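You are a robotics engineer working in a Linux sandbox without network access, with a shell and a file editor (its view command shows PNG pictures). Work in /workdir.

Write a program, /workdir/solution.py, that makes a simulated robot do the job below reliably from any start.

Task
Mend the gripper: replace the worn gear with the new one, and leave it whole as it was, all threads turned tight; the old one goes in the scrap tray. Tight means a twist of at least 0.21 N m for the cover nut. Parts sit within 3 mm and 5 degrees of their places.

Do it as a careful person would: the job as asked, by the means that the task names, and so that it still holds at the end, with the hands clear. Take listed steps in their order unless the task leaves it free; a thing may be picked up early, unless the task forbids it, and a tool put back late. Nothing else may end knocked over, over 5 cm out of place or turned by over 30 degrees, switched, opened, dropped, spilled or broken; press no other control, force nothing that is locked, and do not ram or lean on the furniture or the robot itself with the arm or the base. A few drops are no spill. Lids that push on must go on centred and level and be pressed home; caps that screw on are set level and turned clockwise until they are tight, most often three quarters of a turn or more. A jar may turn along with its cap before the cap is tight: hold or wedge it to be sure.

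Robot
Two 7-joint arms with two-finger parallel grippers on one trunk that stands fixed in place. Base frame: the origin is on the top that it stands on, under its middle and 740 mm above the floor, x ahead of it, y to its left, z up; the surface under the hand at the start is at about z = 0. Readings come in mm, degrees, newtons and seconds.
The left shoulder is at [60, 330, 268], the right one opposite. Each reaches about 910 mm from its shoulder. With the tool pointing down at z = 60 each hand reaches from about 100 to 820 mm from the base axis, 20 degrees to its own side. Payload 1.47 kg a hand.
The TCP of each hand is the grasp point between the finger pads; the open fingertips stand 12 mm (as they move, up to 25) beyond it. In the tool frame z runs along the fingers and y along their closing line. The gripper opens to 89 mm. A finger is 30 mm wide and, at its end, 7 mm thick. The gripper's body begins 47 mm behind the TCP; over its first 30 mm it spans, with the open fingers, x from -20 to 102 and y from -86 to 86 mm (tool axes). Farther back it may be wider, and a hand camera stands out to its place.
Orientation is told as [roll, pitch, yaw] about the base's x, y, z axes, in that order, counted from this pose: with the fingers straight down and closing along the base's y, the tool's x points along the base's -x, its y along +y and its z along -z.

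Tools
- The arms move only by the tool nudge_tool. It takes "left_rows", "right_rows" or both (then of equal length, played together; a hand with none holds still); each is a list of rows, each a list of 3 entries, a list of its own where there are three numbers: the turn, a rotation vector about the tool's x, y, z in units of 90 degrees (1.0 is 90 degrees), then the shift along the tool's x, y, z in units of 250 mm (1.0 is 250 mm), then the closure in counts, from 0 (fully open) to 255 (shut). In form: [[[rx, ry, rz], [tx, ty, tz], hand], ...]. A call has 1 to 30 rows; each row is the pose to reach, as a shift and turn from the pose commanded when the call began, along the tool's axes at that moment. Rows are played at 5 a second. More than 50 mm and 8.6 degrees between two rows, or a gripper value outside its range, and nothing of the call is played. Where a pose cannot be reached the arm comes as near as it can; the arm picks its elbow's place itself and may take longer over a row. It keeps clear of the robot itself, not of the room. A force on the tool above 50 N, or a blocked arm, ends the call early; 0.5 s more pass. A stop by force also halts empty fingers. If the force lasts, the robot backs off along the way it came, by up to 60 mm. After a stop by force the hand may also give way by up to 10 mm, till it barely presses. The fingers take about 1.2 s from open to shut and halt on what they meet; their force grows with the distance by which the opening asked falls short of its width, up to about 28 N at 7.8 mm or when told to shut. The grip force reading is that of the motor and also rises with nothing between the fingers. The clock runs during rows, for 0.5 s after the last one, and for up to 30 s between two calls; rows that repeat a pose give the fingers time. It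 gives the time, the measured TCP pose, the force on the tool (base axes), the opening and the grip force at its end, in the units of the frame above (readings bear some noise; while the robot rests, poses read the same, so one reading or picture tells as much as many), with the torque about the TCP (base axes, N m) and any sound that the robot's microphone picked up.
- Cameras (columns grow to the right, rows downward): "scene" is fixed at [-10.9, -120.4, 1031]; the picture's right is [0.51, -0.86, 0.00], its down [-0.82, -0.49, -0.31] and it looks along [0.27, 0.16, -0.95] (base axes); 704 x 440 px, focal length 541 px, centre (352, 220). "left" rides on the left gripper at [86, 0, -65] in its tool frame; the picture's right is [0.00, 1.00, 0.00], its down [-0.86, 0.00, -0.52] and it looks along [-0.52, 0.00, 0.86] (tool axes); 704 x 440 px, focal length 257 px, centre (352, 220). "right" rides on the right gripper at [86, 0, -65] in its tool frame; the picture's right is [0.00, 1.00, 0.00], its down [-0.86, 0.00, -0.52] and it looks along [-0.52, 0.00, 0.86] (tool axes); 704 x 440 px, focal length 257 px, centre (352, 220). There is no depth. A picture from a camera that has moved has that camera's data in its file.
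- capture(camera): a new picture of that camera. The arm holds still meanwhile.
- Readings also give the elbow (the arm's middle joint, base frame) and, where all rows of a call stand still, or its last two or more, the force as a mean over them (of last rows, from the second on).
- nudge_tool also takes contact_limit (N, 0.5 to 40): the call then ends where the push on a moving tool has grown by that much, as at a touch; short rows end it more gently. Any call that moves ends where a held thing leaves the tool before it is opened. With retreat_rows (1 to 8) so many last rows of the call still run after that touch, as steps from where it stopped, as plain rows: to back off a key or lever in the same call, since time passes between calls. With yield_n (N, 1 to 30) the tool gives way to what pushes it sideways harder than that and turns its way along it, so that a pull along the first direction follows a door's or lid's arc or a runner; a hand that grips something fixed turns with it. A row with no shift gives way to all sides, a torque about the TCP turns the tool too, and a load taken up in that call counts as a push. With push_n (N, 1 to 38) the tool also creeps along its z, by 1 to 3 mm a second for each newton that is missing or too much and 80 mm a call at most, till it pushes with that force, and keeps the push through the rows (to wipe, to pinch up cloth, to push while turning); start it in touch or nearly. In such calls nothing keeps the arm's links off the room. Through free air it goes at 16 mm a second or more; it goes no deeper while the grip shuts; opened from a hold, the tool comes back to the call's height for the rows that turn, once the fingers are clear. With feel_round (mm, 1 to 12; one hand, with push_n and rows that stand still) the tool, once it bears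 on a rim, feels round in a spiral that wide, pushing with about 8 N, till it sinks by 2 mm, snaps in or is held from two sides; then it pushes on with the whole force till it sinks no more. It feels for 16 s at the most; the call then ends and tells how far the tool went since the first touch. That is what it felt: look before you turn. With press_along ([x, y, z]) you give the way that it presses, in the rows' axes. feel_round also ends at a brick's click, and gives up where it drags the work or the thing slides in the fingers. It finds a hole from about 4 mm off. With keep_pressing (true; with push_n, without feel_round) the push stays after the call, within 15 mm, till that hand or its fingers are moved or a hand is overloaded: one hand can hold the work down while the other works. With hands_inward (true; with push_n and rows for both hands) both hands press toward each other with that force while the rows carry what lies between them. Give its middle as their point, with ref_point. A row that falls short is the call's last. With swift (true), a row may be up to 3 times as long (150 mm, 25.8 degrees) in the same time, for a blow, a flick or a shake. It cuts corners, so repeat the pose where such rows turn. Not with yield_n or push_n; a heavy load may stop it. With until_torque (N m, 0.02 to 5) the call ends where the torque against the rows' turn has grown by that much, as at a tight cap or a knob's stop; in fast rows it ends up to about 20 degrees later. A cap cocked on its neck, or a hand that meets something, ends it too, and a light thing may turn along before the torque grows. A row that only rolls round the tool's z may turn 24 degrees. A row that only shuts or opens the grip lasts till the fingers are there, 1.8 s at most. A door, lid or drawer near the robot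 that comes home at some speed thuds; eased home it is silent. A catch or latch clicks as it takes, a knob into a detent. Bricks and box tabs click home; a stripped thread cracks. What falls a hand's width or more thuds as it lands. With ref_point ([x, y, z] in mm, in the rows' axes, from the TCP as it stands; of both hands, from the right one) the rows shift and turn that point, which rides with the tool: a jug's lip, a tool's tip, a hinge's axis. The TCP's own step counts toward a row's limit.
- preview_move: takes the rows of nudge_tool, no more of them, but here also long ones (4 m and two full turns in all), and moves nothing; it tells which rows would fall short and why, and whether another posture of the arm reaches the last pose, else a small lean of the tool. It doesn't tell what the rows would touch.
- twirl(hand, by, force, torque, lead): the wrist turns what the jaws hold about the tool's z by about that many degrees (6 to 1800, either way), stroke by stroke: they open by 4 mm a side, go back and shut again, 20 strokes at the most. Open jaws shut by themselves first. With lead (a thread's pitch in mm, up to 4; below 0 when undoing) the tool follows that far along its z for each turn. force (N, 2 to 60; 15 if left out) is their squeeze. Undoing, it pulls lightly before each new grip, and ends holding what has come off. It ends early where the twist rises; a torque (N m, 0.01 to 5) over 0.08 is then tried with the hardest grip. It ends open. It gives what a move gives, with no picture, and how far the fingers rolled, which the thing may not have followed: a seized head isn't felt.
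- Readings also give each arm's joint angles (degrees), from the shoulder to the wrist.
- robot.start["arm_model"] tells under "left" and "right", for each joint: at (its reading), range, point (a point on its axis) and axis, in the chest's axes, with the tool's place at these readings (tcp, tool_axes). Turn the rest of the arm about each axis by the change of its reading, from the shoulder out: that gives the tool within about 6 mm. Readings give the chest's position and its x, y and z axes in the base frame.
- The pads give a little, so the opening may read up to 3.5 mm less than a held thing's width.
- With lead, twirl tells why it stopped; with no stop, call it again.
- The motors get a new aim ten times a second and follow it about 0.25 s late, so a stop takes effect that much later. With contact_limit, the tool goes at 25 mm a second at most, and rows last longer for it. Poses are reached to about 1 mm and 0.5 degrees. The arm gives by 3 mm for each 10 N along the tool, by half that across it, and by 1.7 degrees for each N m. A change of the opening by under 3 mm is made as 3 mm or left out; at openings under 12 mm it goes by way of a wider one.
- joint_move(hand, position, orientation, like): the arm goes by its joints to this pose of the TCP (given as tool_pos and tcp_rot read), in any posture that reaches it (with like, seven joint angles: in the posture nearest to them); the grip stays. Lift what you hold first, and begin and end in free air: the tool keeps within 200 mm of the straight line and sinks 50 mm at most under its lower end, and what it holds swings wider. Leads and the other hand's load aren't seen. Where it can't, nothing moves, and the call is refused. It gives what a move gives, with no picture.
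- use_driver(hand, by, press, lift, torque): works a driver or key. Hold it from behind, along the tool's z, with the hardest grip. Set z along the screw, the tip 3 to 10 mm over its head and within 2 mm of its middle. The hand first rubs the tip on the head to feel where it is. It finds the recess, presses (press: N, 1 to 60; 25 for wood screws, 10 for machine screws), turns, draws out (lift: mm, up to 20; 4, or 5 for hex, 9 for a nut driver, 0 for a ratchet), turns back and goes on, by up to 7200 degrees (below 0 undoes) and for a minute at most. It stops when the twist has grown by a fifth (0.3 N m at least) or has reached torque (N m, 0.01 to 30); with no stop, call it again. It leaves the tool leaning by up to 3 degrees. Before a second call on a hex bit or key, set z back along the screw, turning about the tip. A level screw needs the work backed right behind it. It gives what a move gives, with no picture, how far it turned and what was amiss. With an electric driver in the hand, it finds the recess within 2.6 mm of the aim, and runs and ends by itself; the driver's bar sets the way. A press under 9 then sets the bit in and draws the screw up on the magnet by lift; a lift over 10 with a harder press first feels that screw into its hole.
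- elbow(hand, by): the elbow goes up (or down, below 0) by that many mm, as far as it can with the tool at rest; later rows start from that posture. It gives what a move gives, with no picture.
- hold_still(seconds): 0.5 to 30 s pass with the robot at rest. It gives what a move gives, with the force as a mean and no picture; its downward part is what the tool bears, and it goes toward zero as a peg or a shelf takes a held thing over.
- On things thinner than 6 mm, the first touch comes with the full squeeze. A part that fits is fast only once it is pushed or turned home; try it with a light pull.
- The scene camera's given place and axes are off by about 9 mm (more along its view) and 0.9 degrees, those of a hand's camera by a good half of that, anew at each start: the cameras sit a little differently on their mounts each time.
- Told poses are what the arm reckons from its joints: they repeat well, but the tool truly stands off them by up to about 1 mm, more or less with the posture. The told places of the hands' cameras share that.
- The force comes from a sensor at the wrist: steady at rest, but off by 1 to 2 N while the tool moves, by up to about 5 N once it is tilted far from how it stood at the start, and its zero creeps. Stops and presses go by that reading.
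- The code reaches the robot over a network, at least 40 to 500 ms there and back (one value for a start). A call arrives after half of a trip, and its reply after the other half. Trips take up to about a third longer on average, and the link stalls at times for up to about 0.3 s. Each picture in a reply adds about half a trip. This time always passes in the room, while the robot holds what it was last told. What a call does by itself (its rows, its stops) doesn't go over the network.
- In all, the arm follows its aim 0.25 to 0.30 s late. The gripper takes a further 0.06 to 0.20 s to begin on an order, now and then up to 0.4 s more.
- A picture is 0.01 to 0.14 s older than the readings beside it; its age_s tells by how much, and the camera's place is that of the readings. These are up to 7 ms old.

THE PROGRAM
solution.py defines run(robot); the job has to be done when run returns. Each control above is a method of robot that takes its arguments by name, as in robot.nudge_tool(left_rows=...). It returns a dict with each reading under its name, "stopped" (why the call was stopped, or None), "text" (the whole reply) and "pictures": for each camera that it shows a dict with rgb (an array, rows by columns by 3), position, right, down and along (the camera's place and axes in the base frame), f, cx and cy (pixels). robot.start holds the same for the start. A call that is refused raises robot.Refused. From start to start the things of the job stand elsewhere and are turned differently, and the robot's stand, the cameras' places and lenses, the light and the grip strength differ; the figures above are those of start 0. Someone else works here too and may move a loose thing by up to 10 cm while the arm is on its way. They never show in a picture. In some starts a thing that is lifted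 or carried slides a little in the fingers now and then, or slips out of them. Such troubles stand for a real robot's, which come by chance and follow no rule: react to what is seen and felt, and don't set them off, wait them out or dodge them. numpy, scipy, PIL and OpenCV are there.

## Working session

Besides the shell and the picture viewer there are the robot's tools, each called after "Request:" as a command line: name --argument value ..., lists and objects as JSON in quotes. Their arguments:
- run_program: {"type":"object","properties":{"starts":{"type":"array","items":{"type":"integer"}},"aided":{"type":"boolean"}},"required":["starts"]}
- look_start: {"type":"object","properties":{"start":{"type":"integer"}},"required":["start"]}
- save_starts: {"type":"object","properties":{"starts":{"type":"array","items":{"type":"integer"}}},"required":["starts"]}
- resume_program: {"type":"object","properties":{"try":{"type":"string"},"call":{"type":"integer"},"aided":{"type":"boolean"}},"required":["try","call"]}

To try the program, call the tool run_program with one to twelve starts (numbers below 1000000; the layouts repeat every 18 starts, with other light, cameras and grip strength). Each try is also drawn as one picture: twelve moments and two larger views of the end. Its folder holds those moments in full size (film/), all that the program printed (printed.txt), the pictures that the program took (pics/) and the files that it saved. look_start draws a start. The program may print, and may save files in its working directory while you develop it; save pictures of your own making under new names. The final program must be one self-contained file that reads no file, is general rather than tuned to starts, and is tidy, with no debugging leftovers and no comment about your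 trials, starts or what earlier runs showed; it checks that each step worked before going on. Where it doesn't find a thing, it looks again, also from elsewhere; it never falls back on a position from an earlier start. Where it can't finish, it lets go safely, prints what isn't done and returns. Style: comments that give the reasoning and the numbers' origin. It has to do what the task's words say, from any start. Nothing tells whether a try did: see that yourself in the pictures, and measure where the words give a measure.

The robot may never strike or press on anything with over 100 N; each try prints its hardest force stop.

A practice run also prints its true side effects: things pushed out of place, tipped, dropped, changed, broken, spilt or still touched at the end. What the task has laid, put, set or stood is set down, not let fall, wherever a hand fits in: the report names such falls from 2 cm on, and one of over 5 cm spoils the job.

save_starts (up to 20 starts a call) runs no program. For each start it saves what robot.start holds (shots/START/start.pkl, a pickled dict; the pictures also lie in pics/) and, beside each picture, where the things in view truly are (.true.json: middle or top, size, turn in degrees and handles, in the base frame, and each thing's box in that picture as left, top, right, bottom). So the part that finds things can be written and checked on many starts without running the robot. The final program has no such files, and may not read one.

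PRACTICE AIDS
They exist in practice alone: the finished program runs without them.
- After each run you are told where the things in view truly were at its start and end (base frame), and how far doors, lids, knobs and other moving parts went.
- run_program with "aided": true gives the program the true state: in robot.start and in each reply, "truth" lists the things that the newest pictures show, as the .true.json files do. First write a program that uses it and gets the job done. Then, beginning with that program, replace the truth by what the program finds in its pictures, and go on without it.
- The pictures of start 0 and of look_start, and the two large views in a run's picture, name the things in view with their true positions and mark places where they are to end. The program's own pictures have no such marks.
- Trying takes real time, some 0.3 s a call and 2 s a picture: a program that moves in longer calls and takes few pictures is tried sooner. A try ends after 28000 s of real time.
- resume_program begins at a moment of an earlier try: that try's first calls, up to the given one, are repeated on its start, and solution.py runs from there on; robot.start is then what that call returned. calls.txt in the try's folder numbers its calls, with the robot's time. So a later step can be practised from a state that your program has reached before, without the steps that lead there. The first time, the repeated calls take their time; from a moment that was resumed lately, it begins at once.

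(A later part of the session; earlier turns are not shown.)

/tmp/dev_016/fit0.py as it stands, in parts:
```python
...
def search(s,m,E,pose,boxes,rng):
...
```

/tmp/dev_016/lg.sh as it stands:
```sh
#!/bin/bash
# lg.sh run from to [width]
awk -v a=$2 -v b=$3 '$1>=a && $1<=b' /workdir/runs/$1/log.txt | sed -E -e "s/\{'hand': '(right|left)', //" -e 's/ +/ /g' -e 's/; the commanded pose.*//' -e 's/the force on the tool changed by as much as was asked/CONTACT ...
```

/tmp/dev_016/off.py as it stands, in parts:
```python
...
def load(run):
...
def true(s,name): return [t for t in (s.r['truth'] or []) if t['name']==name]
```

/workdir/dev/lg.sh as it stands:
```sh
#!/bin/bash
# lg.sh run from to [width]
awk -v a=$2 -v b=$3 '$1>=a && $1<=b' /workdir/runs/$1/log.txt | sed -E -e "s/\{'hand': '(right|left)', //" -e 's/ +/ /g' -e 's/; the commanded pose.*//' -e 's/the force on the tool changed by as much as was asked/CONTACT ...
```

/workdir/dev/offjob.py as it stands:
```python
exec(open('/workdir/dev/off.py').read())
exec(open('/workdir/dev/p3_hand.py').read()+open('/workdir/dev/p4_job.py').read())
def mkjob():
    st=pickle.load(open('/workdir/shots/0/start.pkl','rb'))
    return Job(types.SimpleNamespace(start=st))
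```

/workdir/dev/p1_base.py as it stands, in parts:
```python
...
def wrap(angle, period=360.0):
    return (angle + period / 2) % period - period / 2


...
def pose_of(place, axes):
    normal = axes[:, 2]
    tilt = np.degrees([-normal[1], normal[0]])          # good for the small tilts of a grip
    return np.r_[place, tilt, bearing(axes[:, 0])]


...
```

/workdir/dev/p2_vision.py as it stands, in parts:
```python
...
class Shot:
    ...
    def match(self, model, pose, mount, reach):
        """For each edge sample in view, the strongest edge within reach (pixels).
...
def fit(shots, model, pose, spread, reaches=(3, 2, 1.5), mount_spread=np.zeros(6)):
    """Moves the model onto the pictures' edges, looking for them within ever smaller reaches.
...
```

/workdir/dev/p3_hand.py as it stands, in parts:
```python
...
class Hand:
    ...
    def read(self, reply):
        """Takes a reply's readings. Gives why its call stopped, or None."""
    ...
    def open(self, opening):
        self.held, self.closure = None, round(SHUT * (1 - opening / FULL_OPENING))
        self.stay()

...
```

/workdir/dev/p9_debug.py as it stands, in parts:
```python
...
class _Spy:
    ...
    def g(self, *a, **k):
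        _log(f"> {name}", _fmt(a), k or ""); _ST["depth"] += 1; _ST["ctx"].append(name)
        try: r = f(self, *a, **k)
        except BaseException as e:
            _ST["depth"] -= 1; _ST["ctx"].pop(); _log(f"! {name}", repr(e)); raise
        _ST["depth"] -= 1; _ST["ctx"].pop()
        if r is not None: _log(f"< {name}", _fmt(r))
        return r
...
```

Request:
run_program --starts '[1,8,13,6,10,12]' --aided true

```text
start 1: the program ran to its end; ended at 1088 s after 220 calls; force stops 0; side effects: none; picture: runs/020_start1/film.png
truly, at the start (base frame, mm): short jaw middle [292.0, -128.0, 46.0], turned -45.0 degrees; long jaw middle [282.0, -89.0, 46.0], turned -45.0 degrees; new gear middle [153.0, 227.0, 11.0], turned 8.0 degrees; gripper cover middle [322.0, -74.0, 60.0], turned -45.0 degrees; cover nut middle [278.0, -30.0, 63.0], turned -45.0 degrees; cover nut middle [366.0, -118.0, 63.0], turned -45.0 degrees; grip scrap top [562.0, -371.0, 4.0], turned -45.0 degrees; gripper leaflet middle [566.0, 13.0, 133.0], turned -58.0 degrees; scrap tray middle [562.0, -371.0, 15.0], turned -45.0 degrees
truly, at the end (base frame, mm): short jaw middle [292.0, -128.0, 46.0], turned -45.0 degrees; long jaw middle [282.0, -89.0, 46.0], turned -45.0 degrees; new gear middle [322.0, -74.0, 50.0], turned -46.0 degrees; gripper cover middle [322.0, -74.0, 60.0], turned -45.0 degrees; cover nut middle [278.0, -30.0, 62.0], turned 92.0 degrees; cover nut middle [366.0, -118.0, 62.0], turned -90.0 degrees; worn gear middle [562.0, -371.0, 15.0], turned -93.0 degrees; grip scrap top [562.0, -371.0, 4.0], turned -45.0 degrees; gripper leaflet middle [566.0, 13.0, 133.0], turned -58.0 degrees
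calls 220 t 1087.9

start 8: the program ran to its end; ended at 1121 s after 260 calls; force stops 0; side effects: none; picture: runs/020_start8/film.png
truly, at the start (base frame, mm): short jaw middle [216.0, 102.0, 46.0], turned -90.0 degrees; long jaw middle [237.0, 137.0, 46.0], turned -90.0 degrees; new gear middle [272.0, 245.0, 11.0], turned -80.0 degrees; gripper cover middle [275.0, 120.0, 60.0], turned -90.0 degrees; cover nut middle [275.0, 182.0, 63.0], turned -90.0 degrees; cover nut middle [275.0, 58.0, 63.0], turned -90.0 degrees; gripper leaflet middle [510.0, 209.0, 133.0], turned -76.0 degrees
truly, at the end (base frame, mm): short jaw middle [216.0, 102.0, 46.0], turned -90.0 degrees; long jaw middle [237.0, 137.0, 46.0], turned -90.0 degrees; new gear middle [275.0, 120.0, 50.0], turned -91.0 degrees; gripper cover middle [275.0, 120.0, 60.0], turned -90.0 degrees; cover nut middle [275.0, 182.0, 62.0], turned 53.0 degrees; cover nut middle [275.0, 58.0, 62.0], turned 89.0 degrees; worn gear middle [232.0, -258.0, 15.0], turned -130.0 degrees; grip scrap top [235.0, -260.0, 4.0], turned -90.0 degrees; gripper leaflet middle [510.0, 209.0, 133.0], turned -76.0 degrees
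calls 260 t 1121.0

start 13: the program ran to its end; ended at 1203 s after 226 calls; force stops 0; side effects: none; picture: runs/020_start13/film.png
truly, at the start (base frame, mm): short jaw middle [166.0, 153.0, 46.0], turned -90.0 degrees; long jaw middle [186.0, 187.0, 46.0], turned -90.0 degrees; new gear middle [218.0, 417.0, 11.0], turned 174.0 degrees; gripper cover middle [225.0, 170.0, 60.0], turned -90.0 degrees; cover nut middle [225.0, 232.0, 63.0], turned -90.0 degrees; cover nut middle [225.0, 108.0, 63.0], turned -90.0 degrees; grip scrap top [185.0, -210.0, 4.0], turned -90.0 degrees; gripper leaflet middle [440.0, 273.0, 133.0], turned -81.0 degrees
truly, at the end (base frame, mm): short jaw middle [166.0, 153.0, 46.0], turned -90.0 degrees; long jaw middle [186.0, 187.0, 46.0], turned -90.0 degrees; new gear middle [225.0, 170.0, 50.0], turned 89.0 degrees; gripper cover middle [225.0, 169.0, 60.0], turned -90.0 degrees; cover nut middle [225.0, 232.0, 62.0], turned 79.0 degrees; cover nut middle [225.0, 108.0, 62.0], turned 78.0 degrees; worn gear middle [186.0, -214.0, 15.0], turned -119.0 degrees; grip scrap top [185.0, -210.0, 4.0], turned -90.0 degrees; gripper leaflet middle [440.0, 273.0, 133.0], turned -81.0 degrees
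calls 226 t 1202.3

start 6: the program ran to its end; ended at 1139 s after 227 calls; force stops 0; side effects: none; picture: runs/020_start6/film.png
truly, at the start (base frame, mm): short jaw middle [216.0, 103.0, 46.0], turned -90.0 degrees; long jaw middle [236.0, 137.0, 46.0], turned -90.0 degrees; new gear middle [265.0, 478.0, 11.0], turned -93.0 degrees; gripper cover middle [275.0, 120.0, 60.0], turned -90.0 degrees; cover nut middle [275.0, 182.0, 63.0], turned -90.0 degrees; cover nut middle [275.0, 58.0, 63.0], turned -90.0 degrees; grip scrap top [235.0, -260.0, 4.0], turned -90.0 degrees; gripper leaflet middle [513.0, 62.0, 133.0], turned -81.0 degrees
truly, at the end (base frame, mm): short jaw middle [216.0, 102.0, 46.0], turned -90.0 degrees; long jaw middle [237.0, 138.0, 46.0], turned -90.0 degrees; new gear middle [275.0, 120.0, 50.0], turned -59.0 degrees; gripper cover middle [275.0, 121.0, 60.0], turned -90.0 degrees; cover nut middle [275.0, 182.0, 62.0], turned -179.0 degrees; cover nut middle [275.0, 58.0, 62.0], turned 108.0 degrees; worn gear middle [239.0, -259.0, 15.0], turned -130.0 degrees; grip scrap top [235.0, -260.0, 4.0], turned -90.0 degrees; gripper leaflet middle [513.0, 62.0, 133.0], turned -81.0 degrees
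calls 227 t 1138.8

start 10: the program ran to its end; ended at 1104 s after 230 calls; force stops 0; side effects: none; picture: runs/020_start10/film.png
truly, at the start (base frame, mm): short jaw middle [216.0, 103.0, 46.0], turned -90.0 degrees; long jaw middle [236.0, 137.0, 46.0], turned -90.0 degrees; new gear middle [365.0, 341.0, 11.0], turned 43.0 degrees; gripper cover middle [275.0, 120.0, 60.0], turned -90.0 degrees; cover nut middle [275.0, 182.0, 63.0], turned -90.0 degrees; cover nut middle [275.0, 58.0, 63.0], turned -90.0 degrees; grip scrap top [235.0, -260.0, 4.0], turned -90.0 degrees; gripper leaflet middle [548.0, 56.0, 133.0], turned -85.0 degrees; scrap tray middle [235.0, -260.0, 15.0], turned -90.0 degrees
truly, at the end (base frame, mm): short jaw middle [216.0, 103.0, 46.0], turned -90.0 degrees; long jaw middle [237.0, 138.0, 46.0], turned -90.0 degrees; new gear middle [275.0, 120.0, 50.0], turned 90.0 degrees; gripper cover middle [275.0, 121.0, 60.0], turned -90.0 degrees; cover nut middle [275.0, 182.0, 62.0], turned 61.0 degrees; cover nut middle [275.0, 58.0, 62.0], turned 68.0 degrees; worn gear middle [237.0, -259.0, 15.0], turned -131.0 degrees; grip scrap top [235.0, -260.0, 4.0], turned -90.0 degrees; gripper leaflet middle [548.0, 56.0, 133.0], turned -85.0 degrees
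calls 230 t 1103.5

start 12: the program ran to its end; ended at 1072 s after 212 calls; force stops 0; side effects: none; picture: runs/020_start12/film.png
truly, at the start (base frame, mm): short jaw middle [316.0, 102.0, 46.0], turned -90.0 degrees; long jaw middle [337.0, 137.0, 46.0], turned -90.0 degrees; new gear middle [397.0, 278.0, 11.0], turned 144.0 degrees; gripper cover middle [375.0, 120.0, 60.0], turned -90.0 degrees; cover nut middle [375.0, 182.0, 63.0], turned -90.0 degrees; cover nut middle [375.0, 58.0, 63.0], turned -90.0 degrees; grip scrap top [335.0, -260.0, 4.0], turned -90.0 degrees; gripper leaflet middle [590.0, 6.0, 133.0], turned -110.0 degrees; scrap tray middle [335.0, -260.0, 15.0], turned -90.0 degrees
truly, at the end (base frame, mm): short jaw middle [316.0, 102.0, 46.0], turned -90.0 degrees; long jaw middle [337.0, 137.0, 46.0], turned -90.0 degrees; new gear middle [375.0, 120.0, 50.0], turned 149.0 degrees; gripper cover middle [375.0, 120.0, 60.0], turned -90.0 degrees; cover nut middle [375.0, 182.0, 62.0], turned -148.0 degrees; cover nut middle [375.0, 58.0, 62.0], turned -127.0 degrees; worn gear middle [335.0, -260.0, 15.0], turned -131.0 degrees; gripper leaflet middle [590.0, 6.0, 133.0], turned -110.0 degrees
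calls 212 t 1071.5
```

```bash
cd /workdir; cat > dev/sum.py <<'EOF'
import sys,re,glob
for d in sorted(glob.glob(f'/workdir/runs/{sys.argv[1]}_*'),key=lambda d:int(d.split('start')[1])):
    L=open(d+'/log.txt').read().split('\n'); tw=[]; ev=[]; g=[]
    for i,l in enumerate(L):
        n=l.split()[0] if l.strip() else ''
        if '. twirl' in l:
            r=re.search(r'rolled: (-?[\d.]+)',l); tw.append(str(int(float(r.group(1))))+('T' if 'rose to' in l else 'H' if 'still held' in l else '?' if 'stopped' in l else ''))
        m=re.search(r' g ([\d.]+) F',l)
        if m: g.append(float(m.group(1)))
        s=l[12:].strip()
        if s.startswith('> retrieve') or s.startswith('> bring_near') or s.startswith('> pull_off') or s.startswith('> hunt'): ev.append(n+':'+s[2:].split()[0])
        if re.match(r'< (grip|sits_home|sits_in_hand|insert|tighten|lies_in_tray|find|pull_off|reach_for) False',s): ev.append(n+':'+s[2:].replace(' ','='))
        if s.startswith('! ') and 'GiveUp' in s and not any('GiveUp' in e for e in ev): ev.append(n+':'+s)
        if 'fell short' in l or 'short of' in l or 'could not' in l: ev.append(n+':short')
        if 'sound' in l: ev.append(n+':'+l[l.index('sound'):][:30])
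    print(d.split('/')[-1],'g',max(g,default=0),' '.join(tw)); print('     ',' '.join(ev))
EOF
python3 dev/sum.py 020
```

```text
020_start1 g 28.7 -920 -880 -510H -870 -870 -600 1060 1060 46T 1T 1060 1060 118T 0T
      20:bring_near 71:pull_off 125:grip=False
020_start6 g 28.6 -920 -920 -380H -870 -870 -510H 1090 1070 21T 21T 1050 1060 115T 45T
      22:bring_near
020_start8 g 28.9 -920 -920 -380H -870 -870 -600 1090 1070 27T 10T 1050 1060 115T 11T
      52:pull_off 145:sits_in_hand=False 145:insert=False 180:retrieve 182:hunt
020_start10 g 28.5 -880 -920 -380H -870 -870 -600 1090 910 193T 1T 1062 1053 109T 2T
      22:bring_near 74:pull_off
020_start12 g 21.6 -880 -910 -550H -910 -900 -530H 1050 1060 108T 197T 1080 1080 68T 21T
      20:bring_near
020_start13 g 23.4 -910 -910 -370H -910 -910 -370H 910 881 439T 62T 840 901 460T 123T
      21:bring_near
```

```bash
cd /workdir; ls -l --time-style=full-iso runs/020_*/log.txt runs/020_*/solution.py | awk '{print $7,$9}'; dev/lg.sh 020_start8 128 192 210 | cut -c1-210
```

```text
03:11:30.597646159 runs/020_start1/log.txt
02:44:29.747581318 runs/020_start1/solution.py
03:11:46.158083269 runs/020_start10/log.txt
02:44:28.616942489 runs/020_start10/solution.py
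03:10:25.581681476 runs/020_start12/log.txt
02:44:52.775697959 runs/020_start12/solution.py
03:12:20.856861548 runs/020_start13/log.txt
02:44:53.198619501 runs/020_start13/solution.py
03:12:30.325589670 runs/020_start6/log.txt
02:44:29.094814531 runs/020_start6/solution.py
03:12:19.677391524 runs/020_start8/log.txt
02:44:29.237079403 runs/020_start8/solution.py
 128 578.5 . nudge r 2r p [274.6, 119.3, 133.7] [0.0, 0.0, -120.5] w 37.6 g 0.1 F [-0.2, -0.1, -0.1] Tz -0.01 q [-75, -16, 137, 118, 14, 51, -5] 
 129 579.4 . nudge r 2r p [275.3, 119.8, 133.5] [0.0, 0.0, -115.6] w 37.6 g 0.1 F [-0.3, 0.1, -0.1] Tz 0.01 q [-75, -16, 138, 118, 14, 51, -10] 
 130 580.3 . elbow r 0r 'by': 200} p [275.3, 119.8, 133.6] [0.0, 0.0, -115.7] w 37.6 g 0.0 F [-0.2, 0.0, 0.0] Tz 0.01 q [-75, -16, 138, 118, 14, 51, -10] right hand out of reach, approached as far as the arm ca
 131 580.3 TRUE new gear [275, 120, 50] z39 y-91 t0; gripper cover [273, -93, 11] z0 y-178 t0; cover nut [338, -20, 8] z0 y-18 t0; cover nut [274, -20, 8] z0 y129 t0; scrap tray [235, -260, 15] z0 y-90 t0
 131 580.3 fit (shot131) ['GEAR'] [275.03 120.29 38.92 0. 0. -0.56] d [-0.11 0.2 -0.05 0. 0. -0.5 ] sup 0.63 
 131 580.3 fit (shot131) ['GEAR'] [275.15 120.06 44.64 0. 0. -16.47] d [ 0.01 -0.04 0.66 0. 0. -1.41] sup 0.35 
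 131 580.3 fit (shot131) ['GEAR'] [275.15 120.06 48.26 0. 0. -5.86] d [ 0.01 -0.04 -0.71 0. 0. -0.8 ] sup 0.29 
 131 580.3 < sits_home True
 131 580.3 > set_jaws () 
 131 580.3 > mesh_phase () 
 132 581.6 . nudge r 3r p [275.0, 120.0, 170.0] [0.0, 0.0, -115.7] w 37.6 g 0.1 F [-0.2, 0.0, -0.2] Tz 0.01 q [-73, -12, 135, 116, 11, 56, -8] 
 133 587.0 . nudge r 24r p [275.8, 120.1, 170.6] [0.2, -0.2, 90.1] w 37.6 g 0.2 F [-1.1, 0.3, -0.2] Tz 0.0 q [-56, -20, 115, 115, 21, 58, 139] 
 134 588.1 . elbow r 0r 'by': 200} p [275.3, 120.2, 170.2] [0.2, -0.1, 90.2] w 37.6 g 0.0 F [-0.5, -0.1, -0.3] Tz 0.01 q [-64, -15, 125, 116, 15, 57, 143] right hand out of reach, approached as far as the arm c
 135 588.1 TRUE new gear [275, 120, 50] z39 y-91 t0; gripper cover [273, -93, 11] z0 y-178 t0; cover nut [338, -20, 8] z0 y-18 t0; cover nut [274, -20, 8] z0 y129 t0; scrap tray [235, -260, 15] z0 y-90 t0
 135 588.1 fit (shot135) ['JAW'] [274.77 76.1 -0.03 0. 0. -0.06] d [-0.32 0. 0. 0. 0. 0. ] sup 1.00 
 135 588.1 fit (shot135) ['JAW'] [274.9 163.86 -0.03 0. 0. -0.06] d [-0.29 -0.24 0. 0. 0. 0. ] sup 1.00 
 135 588.1 < mesh_phase -0.46
 135 588.1 > install (cover) 
 135 588.1 > set_in (cover,50.00,0.00) 
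 135 588.1 > pick (cover) 
 135 588.1 > find (right,cover) 
 136 593.2 . nudge r 21r p [273.0, -93.4, 115.2] [0.1, -0.2, -132.4] w 37.6 g 0.0 F [-0.3, -0.3, 0.1] Tz 0.01 q [-66, 44, 114, 153, -48, 59, 37] 
 137 594.8 . elbow r 0r 'by': 200} p [273.0, -93.6, 115.1] [0.1, -0.2, -132.4] w 37.6 g 0.0 F [-0.3, -0.2, 0.0] Tz 0.01 q [-112, 20, 159, 156, -10, 43, 8] right hand out of reach, approached as far as the arm c
 138 594.8 TRUE new gear [275, 120, 50] z39 y-91 t0; gripper cover [273, -93, 11] z0 y-178 t0; cover nut [338, -20, 8] z0 y-18 t0; cover nut [274, -20, 8] z0 y129 t0; scrap tray [235, -260, 15] z0 y-90 t0
 138 594.8 > spot (shot138,cover) 
 138 594.8 fit (shot138) ['COVER'] [273.16 -93.52 0. 0. 0. 92.21] d [0.1 0.07 0. 0. 0. 0.09] sup 0.88 
 138 594.8 < spot [273.16 -93.52 0. 0. 0. -87.79]
 138 594.8 < find True
 138 594.8 > grip (right,cover,-132.40) 
 138 594.8 > reach_for (right,cover,-132.40,0.00) 
 139 596.4 . nudge r 2r p [273.0, -93.6, 115.1] [0.1, -0.1, -132.4] w 56.4 g 0.1 F [-0.3, -0.1, -0.1] Tz 0.01 q [-112, 20, 159, 156, -10, 43, 8] 
 140 597.7 . nudge r 4r p [273.2, -93.1, 61.2] [0.2, 0.1, -132.4] w 56.4 g 0.1 F [-0.2, 0.0, -0.2] Tz 0.01 q [-103, 11, 149, 159, -11, 30, 9] 
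 141 599.7 . nudge r 7r {'contact_limit': 8} p [273.6, -93.3, 31.3] [-0.2, 0.2, -132.4] w 56.4 g 0.1 F [-0.2, 0.1, 0.0] Tz 0.01 q [-100, 4, 147, 160, -4, 23, 3] 
 141 599.7 < reach_for True
 142 601.3 . nudge r 2r p [273.6, -93.3, 31.3] [-0.2, 0.2, -132.4] w 35.6 g 27.4 F [-0.7, -0.8, 0.8] Tz 0.06 q [-100, 4, 147, 160, -4, 23, 3] 
 142 601.3 < grip True
 142 601.3 > insert (50.00,0.00) 
 142 601.3 > carry (right,[275.14 120.1 49.97 0. 0. -0.06],315.32) 
 143 602.9 . nudge r 4r p [273.7, -93.7, 69.7] [-0.2, 0.2, -132.4] w 35.6 g 27.2 F [-0.4, 0.0, -1.6] Tz 0.01 q [-102, 13, 147, 159, -13, 32, 9] 
 144 606.5 . nudge r 15r p [273.6, 120.8, 115.2] [0.1, -0.1, -44.5] w 35.6 g 27.0 F [-0.3, 0.0, -1.6] Tz 0.0 q [-88, -15, 152, 120, 10, 47, -78] 
 145 606.5 TRUE new gear [275, 120, 50] z39 y-91 t0; gripper cover [274, 121, 93] z82 y-86 t0; cover nut [338, -20, 8] z0 y-18 t0; cover nut [274, -20, 8] z0 y129 t0; worn gear [232, -258, 15] z4 y-130 t0; scra
 145 606.5 > sits_in_hand (shot145) 
 145 606.5 fit (shot145) ['COVER'] [273.96 120.57 82.92 -0.05 -0.09 3.83] d [-0.13 0.17 -0.98 -0.05 0.33 3.72] sup 0.78 
 145 606.5 < sits_in_hand False
 145 606.5 < insert False
 145 606.5 > put_aside (right) 
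 145 606.5 > lift_out (right) 
 145 606.5 > lay_down (right,0.00) 
 145 606.5 > free_spot (cover,right,0.00) 
 145 606.5 < free_spot [194. -70. 0. 0. 0. -0.06]
 145 606.5 > carry (right,[194. -70. 0. 0. 0. -0.06],-44.68,0.00) 
 146 608.3 . nudge r 2r p [273.5, 120.7, 115.3] [0.1, -0.1, -44.5] w 35.6 g 26.8 F [0.0, -0.1, -1.7] Tz 0.0 q [-88, -15, 152, 120, 10, 47, -78] 
 147 611.7 . nudge r 14r p [192.8, -69.1, 69.9] [-0.2, 0.0, -44.5] w 35.6 g 27.1 F [-0.3, -0.1, -1.5] Tz 0.01 q [-88, 19, 147, 163, -18, 34, -60] 
 147 611.7 > lower (right,0) 
 148 613.5 . nudge r 6r {'contact_limit': 5} p [193.6, -69.6, 45.0] [-0.2, 0.0, -44.5] w 35.6 g 26.4 F [-0.5, 0.0, -1.6] Tz 0.01 q [-85, 13, 144, 164, -16, 27, -61] 
 149 615.8 . nudge r 11r {'contact_limit': 3.5} p [193.6, -69.3, 33.1] [-0.2, 0.0, -44.5] w 35.6 g 26.5 F [-0.3, 0.1, -1.8] Tz 0.0 q [-83, 9, 143, 164, -14, 24, -63] stop@9: CONTACT
 149 615.8 < lower 1.80
 149 615.8 > let_go (right,cover) 
 150 617.2 . nudge r 2r p [193.6, -69.3, 33.1] [-0.2, 0.0, -44.5] w 56.0 g 0.1 F [-0.1, 0.2, 0.0] Tz 0.01 q [-83, 9, 143, 164, -14, 24, -63] 
 151 619.0 . nudge r 6r p [193.6, -69.4, 114.9] [-0.1, 0.0, -44.5] w 56.0 g 0.0 F [-0.5, -0.4, 0.0] Tz 0.0 q [-88, 28, 148, 160, -20, 46, -57] 
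 151 619.0 > pick (cover) 
 151 619.0 > find (right,cover) 
 152 623.0 . nudge r 16r p [193.7, -70.1, 114.8] [0.0, -0.1, -147.2] w 56.0 g 0.0 F [-0.3, -0.1, -0.2] Tz 0.01 q [-91, 28, 152, 161, -18, 46, 44] 
 153 624.1 . elbow r 0r 'by': 200} p [193.5, -70.2, 114.6] [0.0, -0.1, -147.1] w 56.0 g 0.2 F [-0.3, 0.0, 0.0] Tz 0.01 q [-102, 26, 164, 161, -10, 44, 38] right hand out of reach, approached as far as the arm c
 154 624.1 TRUE new gear [275, 120, 50] z39 y-91 t0; gripper cover [194, -70, 11] z0 y-86 t0; cover nut [338, -20, 8] z0 y-18 t0; cover nut [274, -20, 8] z0 y129 t0; worn gear [232, -258, 15] z4 y-130 t0; scrap
 154 624.1 > spot (shot154,cover) 
 154 624.1 fit (shot154) ['COVER'] [193.59 -69.32 0. 0. 0. 3.99] d [-0.35 0.34 0. 0. 0. 0.04] sup 0.80 
 154 624.1 < spot [193.59 -69.32 0. 0. 0. 3.99]
 154 624.1 < find True
 154 624.1 > grip (right,cover,-147.10) 
 154 624.1 > reach_for (right,cover,-147.10,0.00) 
 155 625.3 . nudge r 2r p [193.6, -70.1, 114.8] [-0.1, 0.0, -147.1] w 56.0 g 0.1 F [-0.4, -0.4, -0.3] Tz 0.0 q [-102, 26, 164, 161, -10, 44, 38] 
 156 626.7 . nudge r 4r p [193.6, -69.3, 62.0] [0.1, 0.2, -147.1] w 56.0 g 0.0 F [-0.3, -0.2, 0.0] Tz 0.01 q [-92, 16, 151, 164, -16, 31, 41] 
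 157 628.9 . nudge r 8r {'contact_limit': 8} p [193.9, -69.0, 31.9] [0.1, 0.2, -147.1] w 56.0 g 0.1 F [-0.3, 0.1, 0.1] Tz 0.01 q [-88, 8, 148, 165, -12, 23, 39] 
 157 628.9 < reach_for True
 158 630.5 . nudge r 2r p [193.9, -69.0, 31.9] [0.1, 0.2, -147.1] w 35.6 g 27.6 F [-0.9, -1.0, 1.8] Tz 0.05 q [-88, 8, 148, 165, -12, 23, 39] 
 158 630.5 < grip True
 158 630.5 > insert (50.00,0.00) 
 158 630.5 > carry (right,[275.14 120.1 49.97 0. 0. -0.06],208.85) 
 159 632.0 . nudge r 4r p [194.1, -69.7, 69.9] [0.1, 0.3, -147.1] w 35.6 g 27.2 F [-0.2, -0.2, -1.8] Tz 0.0 q [-90, 19, 150, 164, -17, 34, 42] 
 160 635.5 . nudge r 14r p [275.9, 120.8, 115.6] [0.0, 0.1, -150.9] w 35.6 g 27.2 F [-0.3, -0.3, -1.9] Tz 0.01 q [-84, -16, 147, 119, 12, 48, 27] 
 161 635.5 TRUE new gear [275, 120, 50] z39 y-91 t0; gripper cover [275, 120, 94] z84 y-90 t0; cover nut [338, -20, 8] z0 y-18 t0; cover nut [274, -20, 8] z0 y129 t0; worn gear [232, -258, 15] z4 y-130 t0; scra
 161 635.5 > sits_in_hand (shot161) 
 161 635.5 fit (shot161) ['COVER'] [275.7 120.62 84.67 0.3 -0.33 0.24] d [ 0.23 0.06 0.97 0.26 -0.47 0.05] sup 0.74 
 161 635.5 < sits_in_hand True
 161 635.5 fit (shot161) ['PLATE'] [275.16 120.27 -0.03 0. 0. -0.04] d [0.02 0.17 0. 0. 0. 0.02] sup 1.00 
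 162 636.8 . nudge r 3r {'contact_limit': 5} p [276.0, 120.4, 110.4] [0.0, 0.1, -151.4] w 35.6 g 27.1 F [-0.3, -0.1, -1.8] Tz 0.0 q [-84, -17, 147, 120, 12, 47, 27] 
 163 637.7 . nudge r 2r {'contact_limit': 5} p [275.9, 120.4, 108.3] [0.0, 0.1, -151.4] w 35.6 g 27.4 F [-0.4, -0.1, -1.8] Tz 0.01 q [-84, -17, 147, 120, 13, 47, 27] 
 164 638.7 . nudge r 2r {'contact_limit': 5} p [276.0, 120.5, 105.5] [0.0, 0.1, -151.4] w 35.6 g 27.6 F [-0.2, -0.1, -1.7] Tz 0.01 q [-84, -18, 147, 120, 13, 46, 26] 
 164 638.7 > lower (right,49.97) 
 165 642.2 . nudge r 16r {'contact_limit': 3.5} p [275.5, 120.6, 81.6] [0.0, 0.1, -151.4] w 35.6 g 27.3 F [-0.6, 0.0, -1.3] Tz 0.01 q [-84, -20, 147, 120, 16, 43, 25] stop@14: CONTACT
 165 642.2 < lower -0.27
 165 642.2 < insert True
 165 642.2 > let_go (right,cover) 
 166 643.6 . nudge r 2r p [275.4, 120.7, 81.6] [0.0, 0.1, -151.4] w 56.4 g 0.1 F [-0.4, -0.3, 0.2] Tz 0.0 q [-84, -20, 147, 120, 16, 43, 25] 
 167 645.0 . nudge r 4r p [275.9, 121.0, 126.3] [-0.1, -0.2, -151.1] w 56.4 g 0.0 F [-0.2, -0.2, -0.2] Tz 0.0 q [-81, -16, 144, 118, 12, 50, 27] 
 167 645.0 > sits_home (cover) 
 168 646.0 . nudge r 2r p [276.1, 121.3, 144.8] [-0.1, -0.2, -151.1] w 56.4 g 0.1 F [-0.2, -0.1, -0.2] Tz 0.01 q [-80, -14, 143, 117, 11, 52, 28] 
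 169 648.0 . nudge r 7r p [275.0, 119.8, 145.1] [0.1, -0.2, -115.6] w 56.4 g 0.0 F [0.0, -0.1, -0.2] Tz 0.0 q [-84, -13, 147, 118, 9, 52, -6] 
 170 648.9 . elbow r 0r 'by': 200} p [275.2, 119.8, 145.0] [0.1, -0.2, -115.7] w 56.4 g 0.1 F [0.0, -0.2, -0.1] Tz 0.0 q [-84, -13, 147, 118, 9, 52, -6] right hand out of reach, approached as far as the arm can
 171 648.9 TRUE new gear [275, 120, 50] z39 y-91 t0; gripper cover [275, 120, 60] z50 y-90 t0; cover nut [338, -20, 8] z0 y-18 t0; cover nut [274, -20, 8] z0 y129 t0; worn gear [232, -258, 15] z4 y-130 t0; scra
 171 648.9 fit (shot171) ['COVER'] [275.11 120.83 49.76 0. 0. -0.26] d [-0.03 0.74 -0.21 0. 0. -0.19] sup 0.76 
 171 648.9 fit (shot171) ['COVER'] [275.13 120.85 49.9 0. 0. -0.26] d [-0.01 0.76 -5.07 0. 0. -0.19] sup 0.74 
 171 648.9 fit (shot171) ['COVER'] [275.01 121.1 60.83 0. 0. -0.33] d [-0.13 1.01 0.86 0. 0. -0.27] sup 0.35 
 171 648.9 < sits_home True
 171 648.9 > screw_on (first nut) 
 171 648.9 > set_in (first nut,61.00) 
 171 648.9 > pick (first nut) 
 171 648.9 > find (right,first nut) 
 172 651.0 . nudge r 6r p [275.2, -20.1, 114.6] [-0.3, 0.2, -124.5] w 56.4 g 0.0 F [-0.2, -0.4, 0.0] Tz 0.0 q [-88, 9, 143, 146, -8, 42, 6] 
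 173 651.9 . elbow r 0r 'by': 200} p [275.4, -19.9, 114.8] [-0.3, 0.3, -124.4] w 56.4 g 0.0 F [-0.3, -0.3, 0.1] Tz 0.0 q [-88, 9, 143, 146, -8, 42, 6] right hand out of reach, approached as far as the arm can: 
 174 651.9 TRUE new gear [275, 120, 50] z39 y-91 t0; gripper cover [275, 120, 60] z50 y-90 t0; cover nut [338, -20, 8] z0 y-18 t0; cover nut [274, -20, 8] z0 y129 t0; scrap tray [235, -260, 15] z0 y-90 t0
 174 651.9 > spot (shot174,first nut) 
 174 651.9 fit (shot174) ['NUT'] [273.94 -20.2 0. 0. 0. 0. ] d [0.94 1.8 0. 0. 0. 0. ] sup 0.82 
 174 651.9 < spot [273.94 -20.2 0. 0. 0. 0. ]
 174 651.9 < find True
 174 651.9 > grip (right,first nut,-124.40) 
 174 651.9 > reach_for (right,first nut,-124.40,0.00) 
 175 653.4 . nudge r 2r p [275.4, -19.9, 114.8] [-0.3, 0.3, -124.4] w 47.2 g 0.2 F [-0.4, -0.4, -0.1] Tz 0.0 q [-88, 9, 143, 146, -8, 42, 6] 
 176 654.8 . nudge r 4r p [273.7, -20.2, 57.6] [0.0, -0.2, -124.4] w 47.2 g 0.0 F [-0.5, -0.1, -0.2] Tz 0.01 q [-84, -2, 140, 148, 2, 31, -2] 
 177 656.8 . nudge r 7r {'contact_limit': 8} p [273.5, -20.2, 28.0] [0.0, -0.2, -124.4] w 47.2 g 0.0 F [-0.1, -0.2, 0.2] Tz 0.01 q [-84, -9, 142, 148, 12, 26, -9] 
 177 656.8 < reach_for True
 178 658.4 . nudge r 2r p [273.4, -20.2, 28.1] [0.0, -0.2, -124.4] w 26.8 g 27.6 F [-0.5, 0.0, 0.4] Tz 0.0 q [-84, -9, 142, 148, 12, 26, -9] 
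 178 658.4 < grip True
 178 658.4 > insert (61.00,0.00) 
 178 658.4 > carry (right,[275.07 58.1 60.97 0. 0. -0.06],241.00) 
 179 660.0 . nudge r 4r p [273.0, -19.8, 66.5] [0.0, -0.2, -124.4] w 26.8 g 27.3 F [-0.4, -0.3, -1.0] Tz 0.0 q [-81, 0, 137, 148, 0, 33, 0] 
 180 661.8 . nudge r 8r p [274.1, 44.1, 111.7] [0.1, -0.2, -119.6] w 0.0 g 15.8 F [-0.1, 0.1, -0.3] Tz 0.01 q [-82, -4, 142, 134, 3, 43, -2] stop@7: the held thing left the tool
 180 661.8 ! carry Dropped()
 180 661.8 ! insert Dropped()
 180 661.8 > retrieve (right) 
 181 662.7 . nudge r 2r p [274.1, 44.3, 114.8] [0.1, -0.1, -119.6] w 0.0 g 22.0 F [-0.2, -0.2, -0.3] Tz 0.0 q [-82, -3, 142, 134, 3, 43, -2] 
 182 664.9 . nudge r 2r p [274.0, 44.1, 115.3] [0.1, -0.1, -119.6] w 88.8 g 0.0 F [-0.3, -0.2, -0.3] Tz 0.01 q [-82, -3, 142, 134, 3, 43, -2] 
 182 664.9 > hunt (right,first nut) 
 183 666.1 . nudge r 3r p [273.9, 43.6, 169.4] [0.1, -0.1, -119.6] w 88.8 g 0.2 F [-0.3, 0.0, -0.2] Tz 0.0 q [-79, 4, 140, 131, -4, 53, 2] 
 184 669.1 . nudge r 12r p [274.6, 44.8, 170.1] [0.1, -0.2, 170.2] w 88.8 g 0.1 F [-0.1, -0.1, 0.1] Tz 0.01 q [-77, 4, 137, 130, -3, 53, 72] 
 185 670.0 . elbow r 0r 'by': 200} p [274.5, 44.7, 170.1] [0.1, -0.2, 170.3] w 88.8 g 0.0 F [-0.2, -0.1, -0.1] Tz 0.01 q [-77, 4, 137, 130, -3, 53, 72] right hand out of reach, approached as far as the arm can:
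 186 670.0 TRUE new gear [275, 120, 50] z39 y-91 t0; gripper cover [275, 120, 60] z50 y-90 t0; cover nut [338, -20, 8] z0 y-18 t0; cover nut [281, 5, 8] z0 y132 t0; worn gear [232, -258, 15] z4 y-130 t0; scrap 
 187 673.1 . nudge r 12r p [274.3, 44.3, 170.1] [0.1, 0.1, -119.8] w 88.8 g 0.0 F [-0.5, -0.1, 0.1] Tz 0.01 q [-67, 5, 128, 131, -5, 53, 4] 
 188 674.0 . elbow r 0r 'by': 200} p [274.3, 44.4, 170.1] [0.1, 0.1, -119.8] w 88.8 g 0.0 F [-0.3, -0.4, -0.2] Tz 0.01 q [-67, 5, 128, 131, -5, 53, 4] right hand out of reach, approached as far as the arm can: 
 189 674.0 TRUE new gear [275, 120, 50] z39 y-91 t0; gripper cover [275, 120, 60] z50 y-90 t0; cover nut [338, -20, 8] z0 y-18 t0; cover nut [281, 5, 8] z0 y132 t0; worn gear [232, -258, 15] z4 y-130 t0; scrap 
 190 677.1 . nudge r 12r p [274.3, 44.1, 169.7] [0.2, 0.1, -49.7] w 88.8 g 0.1 F [-0.1, -0.3, -0.1] Tz 0.0 q [-70, 5, 130, 131, -5, 52, -66] 
 191 678.0 . elbow r 0r 'by': 200} p [274.3, 44.0, 169.7] [0.2, 0.0, -49.7] w 88.8 g 0.1 F [-0.1, 0.0, -0.1] Tz 0.0 q [-70, 5, 130, 131, -5, 52, -66] right hand out of reach, approached as far as the arm can: r
 192 678.0 TRUE new gear [275, 120, 50] z39 y-91 t0; gripper cover [275, 120, 60] z50 y-90 t0; cover nut [338, -20, 8] z0 y-18 t0; cover nut [281, 5, 8] z0 y132 t0; worn gear [232, -258, 15] z4 y-130 t0; scrap 
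 192 678.0 > triangulate ((shot186,shot189,shot192),first nut) 
 192 678.0 fit (shot186,shot189,shot192) ['NUT'] [281.1 4.95 0.6 -1.44 0.03 0. ] d [-0.19 2.39 0.36 8.56 0.03 0. ] sup 0.86 [ 1.06 -0.29 -0.12 -0.09 -0.28 0.04]
 192 678.0 fit (shot186,shot189,shot192) ['NUT'] [280.73 6.18 1.42 2.6 2.1 0. ] d [ 0.2 -4.93 -9.07 -7.4 -7.9 0. ] sup 0.86 [ 1.06 -0.29 -0.12 -0.09 -0.28 0.04]
 192 678.0 fit (shot186,shot189,shot192) ['NUT'] [338.68 -19.49 0.48 -0.14 -0.92 0. ] d [ 2.39 -5.83 -9.52 -0.14 -0.92 0. ] sup 0.88 [ 1.06 -0.29 -0.12 -0.09 -0.28 0.04]
 192 678.0 fit (shot186,shot189,shot192) ['NUT'] [283.44 15.42 15.57 8.79 -0.02 0. ] d [-0.85 -2.7 -4.67 -1.21 -0.02 0. ] sup 0.31 [ 1.06 -0.29 -0.12 -0.09 -0.28 0.04]
 192 678.0 < triangulate [338.68 -19.49 0.48 -0.14 -0.92 0. ]
 192 678.0 < hunt [338.68 -19.49 0.48 -0.14 -0.92 0. ]
 192 678.0 > pick (first nut) 
 192 678.0 > find (right,first nut) 
```

```bash
cd /workdir/dev; cat > /tmp/t2.py <<'EOF'
exec(open('/workdir/dev/offjob.py').read())
import glob
st=pickle.load(open('/workdir/shots/0/start.pkl','rb')); print(st['arm_model']['right']['range'])
for d in sorted(glob.glob('/workdir/runs/020_*')+glob.glob('/workdir/runs/017_*')):
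    run=d.split('/')[-1]; S=load(run); job=mkjob(); out=[]
    for s in S:
        if s.r['ctx'][-1]=='insert' and s.r['held'][0] in('cover','new gear'):
            part=job.cover if s.r['held'][0]=='cover' else job.new
            pl,ax=s.r['held'][1]; pose=pose_of(s.p+s.R@pl,s.R@ax)
            seen,_,sup=fit([s],part.model,pose,(3,3,2,3,3,5),(6,3,2,1.5))
            t=true(s,'gripper cover' if part is job.cover else 'new gear')
            ty=wrap(t[0]['yaw']+(90 if part is job.cover else 0)-pose[5],part.period) if t else np.nan
            out.append(f"{part.name[:3]} d{wrap(seen[5]-pose[5]):.1f} true{ty:.1f} s{sup:.2f} xy({(seen-pose)[0]:.1f},{(seen-pose)[1]:.1f},{(seen-pose)[2]:.1f})")
    print(run,' | '.join(out))
EOF
python3 /tmp/t2.py; grep -h -c "feel_round" ../runs/020_*/log.txt | tr '\n' ' '; grep -h "< lower" -A1 ../runs/020_*/log.txt | grep feel_round -B1 | sed -E 's/ +/ /g' | grep lower | tr '\n' ';'
```

```text
[[-175.0, 175.0], [-116.0, 118.0], [-175.0, 175.0], [-3.0, 181.0], [-175.0, 175.0], [-95.0, 178.0], [-175.0, 175.0]]
017_start1 
017_start11 new d-1.7 true-1.2 s0.65 xy(0.5,0.9,1.3) | cov d-0.2 true-0.0 s0.72 xy(-0.1,0.3,1.4)
017_start13 
017_start15 new d-1.6 true0.7 s0.73 xy(-0.5,0.7,1.0) | cov d-0.0 true0.0 s0.87 xy(-0.5,0.0,0.1)
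017_start17 new d-1.4 true0.7 s0.62 xy(-0.6,-0.2,1.4) | cov d-0.1 true0.4 s0.79 xy(-0.3,-0.2,1.6)
017_start2 new d-0.1 true-0.1 s0.56 xy(0.2,0.4,1.0) | cov d-0.1 true0.2 s0.86 xy(0.0,0.1,0.9)
017_start3 new d0.3 true-0.2 s0.65 xy(0.2,0.7,1.1) | cov d-0.1 true0.2 s0.83 xy(-0.1,-0.1,1.0)
017_start4 new d0.3 true0.5 s0.68 xy(0.2,0.6,0.1) | cov d0.1 true-0.1 s0.77 xy(0.1,-0.2,0.1)
017_start5 new d1.1 true0.0 s0.56 xy(0.1,0.3,0.6) | cov d-0.1 true-0.2 s0.82 xy(0.0,0.2,1.4)
017_start7 new d-1.4 true0.0 s0.58 xy(-0.2,0.4,1.6) | cov d-2.8 true-3.2 s0.80 xy(0.0,-0.1,0.1) | cov d-0.1 true-0.3 s0.80 xy(-0.0,0.0,0.7)
017_start8 
017_start9 new d-4.7 true-8.7 s0.53 xy(0.5,0.4,0.8) | cov d-0.1 true-0.1 s0.82 xy(-0.1,0.1,0.4)
020_start1 new d0.1 true0.4 s0.55 xy(0.4,0.2,1.0) | cov d-0.1 true-0.1 s0.73 xy(0.3,0.4,1.0)
020_start10 new d0.3 true0.1 s0.68 xy(0.3,0.5,1.2) | cov d0.1 true-0.3 s0.79 xy(0.2,0.1,1.0)
020_start12 new d1.5 true0.1 s0.59 xy(0.2,0.4,1.0) | cov d0.2 true0.2 s0.81 xy(-0.1,-0.0,0.7)
020_start13 new d0.4 true-0.0 s0.62 xy(0.2,0.5,0.9) | cov d-0.2 true-0.0 s0.80 xy(-0.3,-0.1,0.7)
020_start6 new d1.4 true-0.0 s0.57 xy(-0.1,0.1,0.9) | cov d0.1 true-0.5 s0.83 xy(-0.1,0.1,0.5)
020_start8 new d-1.0 true-0.3 s0.56 xy(0.4,0.2,0.8) | cov d3.7 true3.9 s0.78 xy(-0.1,0.2,-1.0) | cov d0.0 true-0.2 s0.74 xy(0.2,0.1,1.0)
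0 0 1 1 1 1  168 661.8 < lower 10.19; 159 689.3 < lower 4.20; 162 690.7 < lower 4.05; 244 920.5 < lower 10.33;
```

```bash
cd /workdir/dev; cat > /tmp/t3.py <<'EOF'
exec(open('/workdir/dev/offjob.py').read())
import glob
cases=[]
for d in sorted(glob.glob('/workdir/runs/020_*')+glob.glob('/workdir/runs/017_*')):
    run=d.split('/')[-1]; S=load(run)
    cases+=[(run,s) for s in S if s.r['ctx'][-1]=='insert' and s.r['held'][0] in('cover','new gear')]
job=mkjob()
for run,s in cases:
    part=job.cover if s.r['held'][0]=='cover' else job.new
    pl,ax=s.r['held'][1]; pose=pose_of(s.p+s.R@pl,s.R@ax)
    t=true(s,'gripper cover' if part is job.cover else 'new gear')
    ty=t[0]['yaw']+(90 if part is job.cover else 0); out=[]
    for pert in (0,-9,5,12):
        p=pose+(0,0,0,0,0,pert)
        fits=[fit([s],part.model,p+(0,0,0,0,0,turn),(3,3,2,3,3,5),(6,3,2,1.5)) for turn in range(-12,13,6)]
        seen,_,sup=max(fits,key=lambda r:r[2])
        out.append(f"{wrap(seen[5]-ty,part.period):5.1f}/{sup:.2f}")
    print(run,part.name[:3],' '.join(out), ' '.join(f'{r[2]:.2f}' for r in fits))
EOF
python3 /tmp/t3.py | sort -k2,2
```

```text
017_start11 cov  -0.1/0.74  -0.2/0.74  -0.2/0.74  -0.1/0.74 0.72 0.74 0.17 0.20 0.21
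017_start15 cov  -0.1/0.87  -0.1/0.85  -0.1/0.88  -0.1/0.87 0.87 0.85 0.25 0.23 0.24
017_start17 cov  -0.6/0.79  -0.6/0.79  -0.5/0.80  -0.5/0.79 0.79 0.79 0.23 0.22 0.21
017_start2 cov  -0.3/0.86  -0.3/0.85  -0.3/0.86  -0.3/0.86 0.86 0.86 0.24 0.25 0.24
017_start3 cov  -0.3/0.85  -0.3/0.85  -0.3/0.85  -0.3/0.83 0.83 0.83 0.29 0.22 0.27
017_start4 cov   0.1/0.79   0.2/0.77   0.3/0.78   0.2/0.78 0.77 0.78 0.51 0.20 0.25
017_start5 cov   0.2/0.82   0.2/0.80   0.2/0.82   0.2/0.82 0.82 0.82 0.25 0.24 0.27
017_start7 cov   0.1/0.83   0.1/0.83   0.1/0.83   0.1/0.81 0.80 0.81 0.20 0.20 0.21
017_start7 cov   0.3/0.83   0.3/0.83   0.3/0.83   0.3/0.83 0.80 0.83 0.18 0.18 0.19
017_start9 cov  -0.0/0.85  -0.0/0.85  -0.0/0.85   0.0/0.83 0.82 0.83 0.24 0.23 0.23
020_start1 cov   0.0/0.73   0.1/0.73   0.2/0.81   0.0/0.73 0.73 0.72 0.67 0.22 0.21
020_start10 cov   0.4/0.80   0.5/0.84   0.4/0.82   0.6/0.80 0.79 0.80 0.54 0.25 0.26
020_start12 cov  -0.1/0.85  -0.0/0.83  -0.0/0.82  -0.0/0.82 0.81 0.82 0.25 0.22 0.25
020_start13 cov  -0.2/0.80  -0.2/0.80  -0.2/0.80  -0.2/0.80 0.80 0.80 0.80 0.25 0.22
020_start6 cov   0.6/0.83   0.6/0.82   0.6/0.83   0.6/0.83 0.83 0.83 0.24 0.21 0.20
020_start8 cov   0.2/0.74   0.2/0.77   0.2/0.75   0.2/0.74 0.74 0.73 0.71 0.21 0.25
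020_start8 cov  -0.2/0.79  -0.2/0.79  -0.2/0.79  -0.2/0.78 0.78 0.78 0.29 0.20 0.26
017_start11 new  -0.5/0.65   0.5/0.67  -0.8/0.60  -0.5/0.65 0.65 0.60 0.56 0.60 0.55
017_start15 new  -3.8/0.73  -3.0/0.73  -3.8/0.75  -2.3/0.73 0.73 0.68 0.64 0.62 0.73
017_start17 new  14.8/0.65  14.3/0.66  14.6/0.65  14.8/0.65 0.62 0.63 0.64 0.65 0.60
017_start2 new   1.3/0.63   0.7/0.56   1.1/0.66   1.3/0.63 0.56 0.63 0.47 0.48 0.55
017_start3 new  -0.4/0.71  -0.8/0.71   0.3/0.65  -0.4/0.71 0.65 0.67 0.55 0.60 0.71
017_start4 new  -0.2/0.68  -1.2/0.70  -0.5/0.70  -0.2/0.68 0.68 0.61 0.52 0.47 0.60
017_start5 new -11.6/0.67  12.9/0.73 -11.8/0.67 -11.6/0.67 0.56 0.57 0.56 0.67 0.53
017_start7 new  -1.4/0.58  -0.4/0.58  11.9/0.57  -1.4/0.58 0.58 0.53 0.54 0.48 0.50
017_start9 new   0.9/0.69  -1.6/0.70   0.5/0.70   0.9/0.69 0.53 0.57 0.58 0.60 0.69
020_start1 new  -0.3/0.55  14.5/0.59 -15.0/0.61  -0.3/0.55 0.55 0.55 0.51 0.53 0.52
020_start10 new -12.3/0.68   1.1/0.66   1.6/0.66   0.3/0.68 0.68 0.64 0.58 0.68 0.52
020_start12 new  -9.7/0.65  -8.0/0.61  -7.0/0.59  -9.7/0.65 0.59 0.49 0.53 0.65 0.61
020_start13 new   1.9/0.63   3.5/0.64   0.2/0.64   1.9/0.63 0.62 0.63 0.54 0.60 0.60
020_start6 new -11.4/0.58  14.8/0.61 -12.7/0.64 -11.4/0.58 0.57 0.52 0.54 0.58 0.57
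020_start8 new  -3.1/0.58   0.6/0.60  -3.6/0.64  -3.1/0.58 0.56 0.45 0.51 0.50 0.58
```

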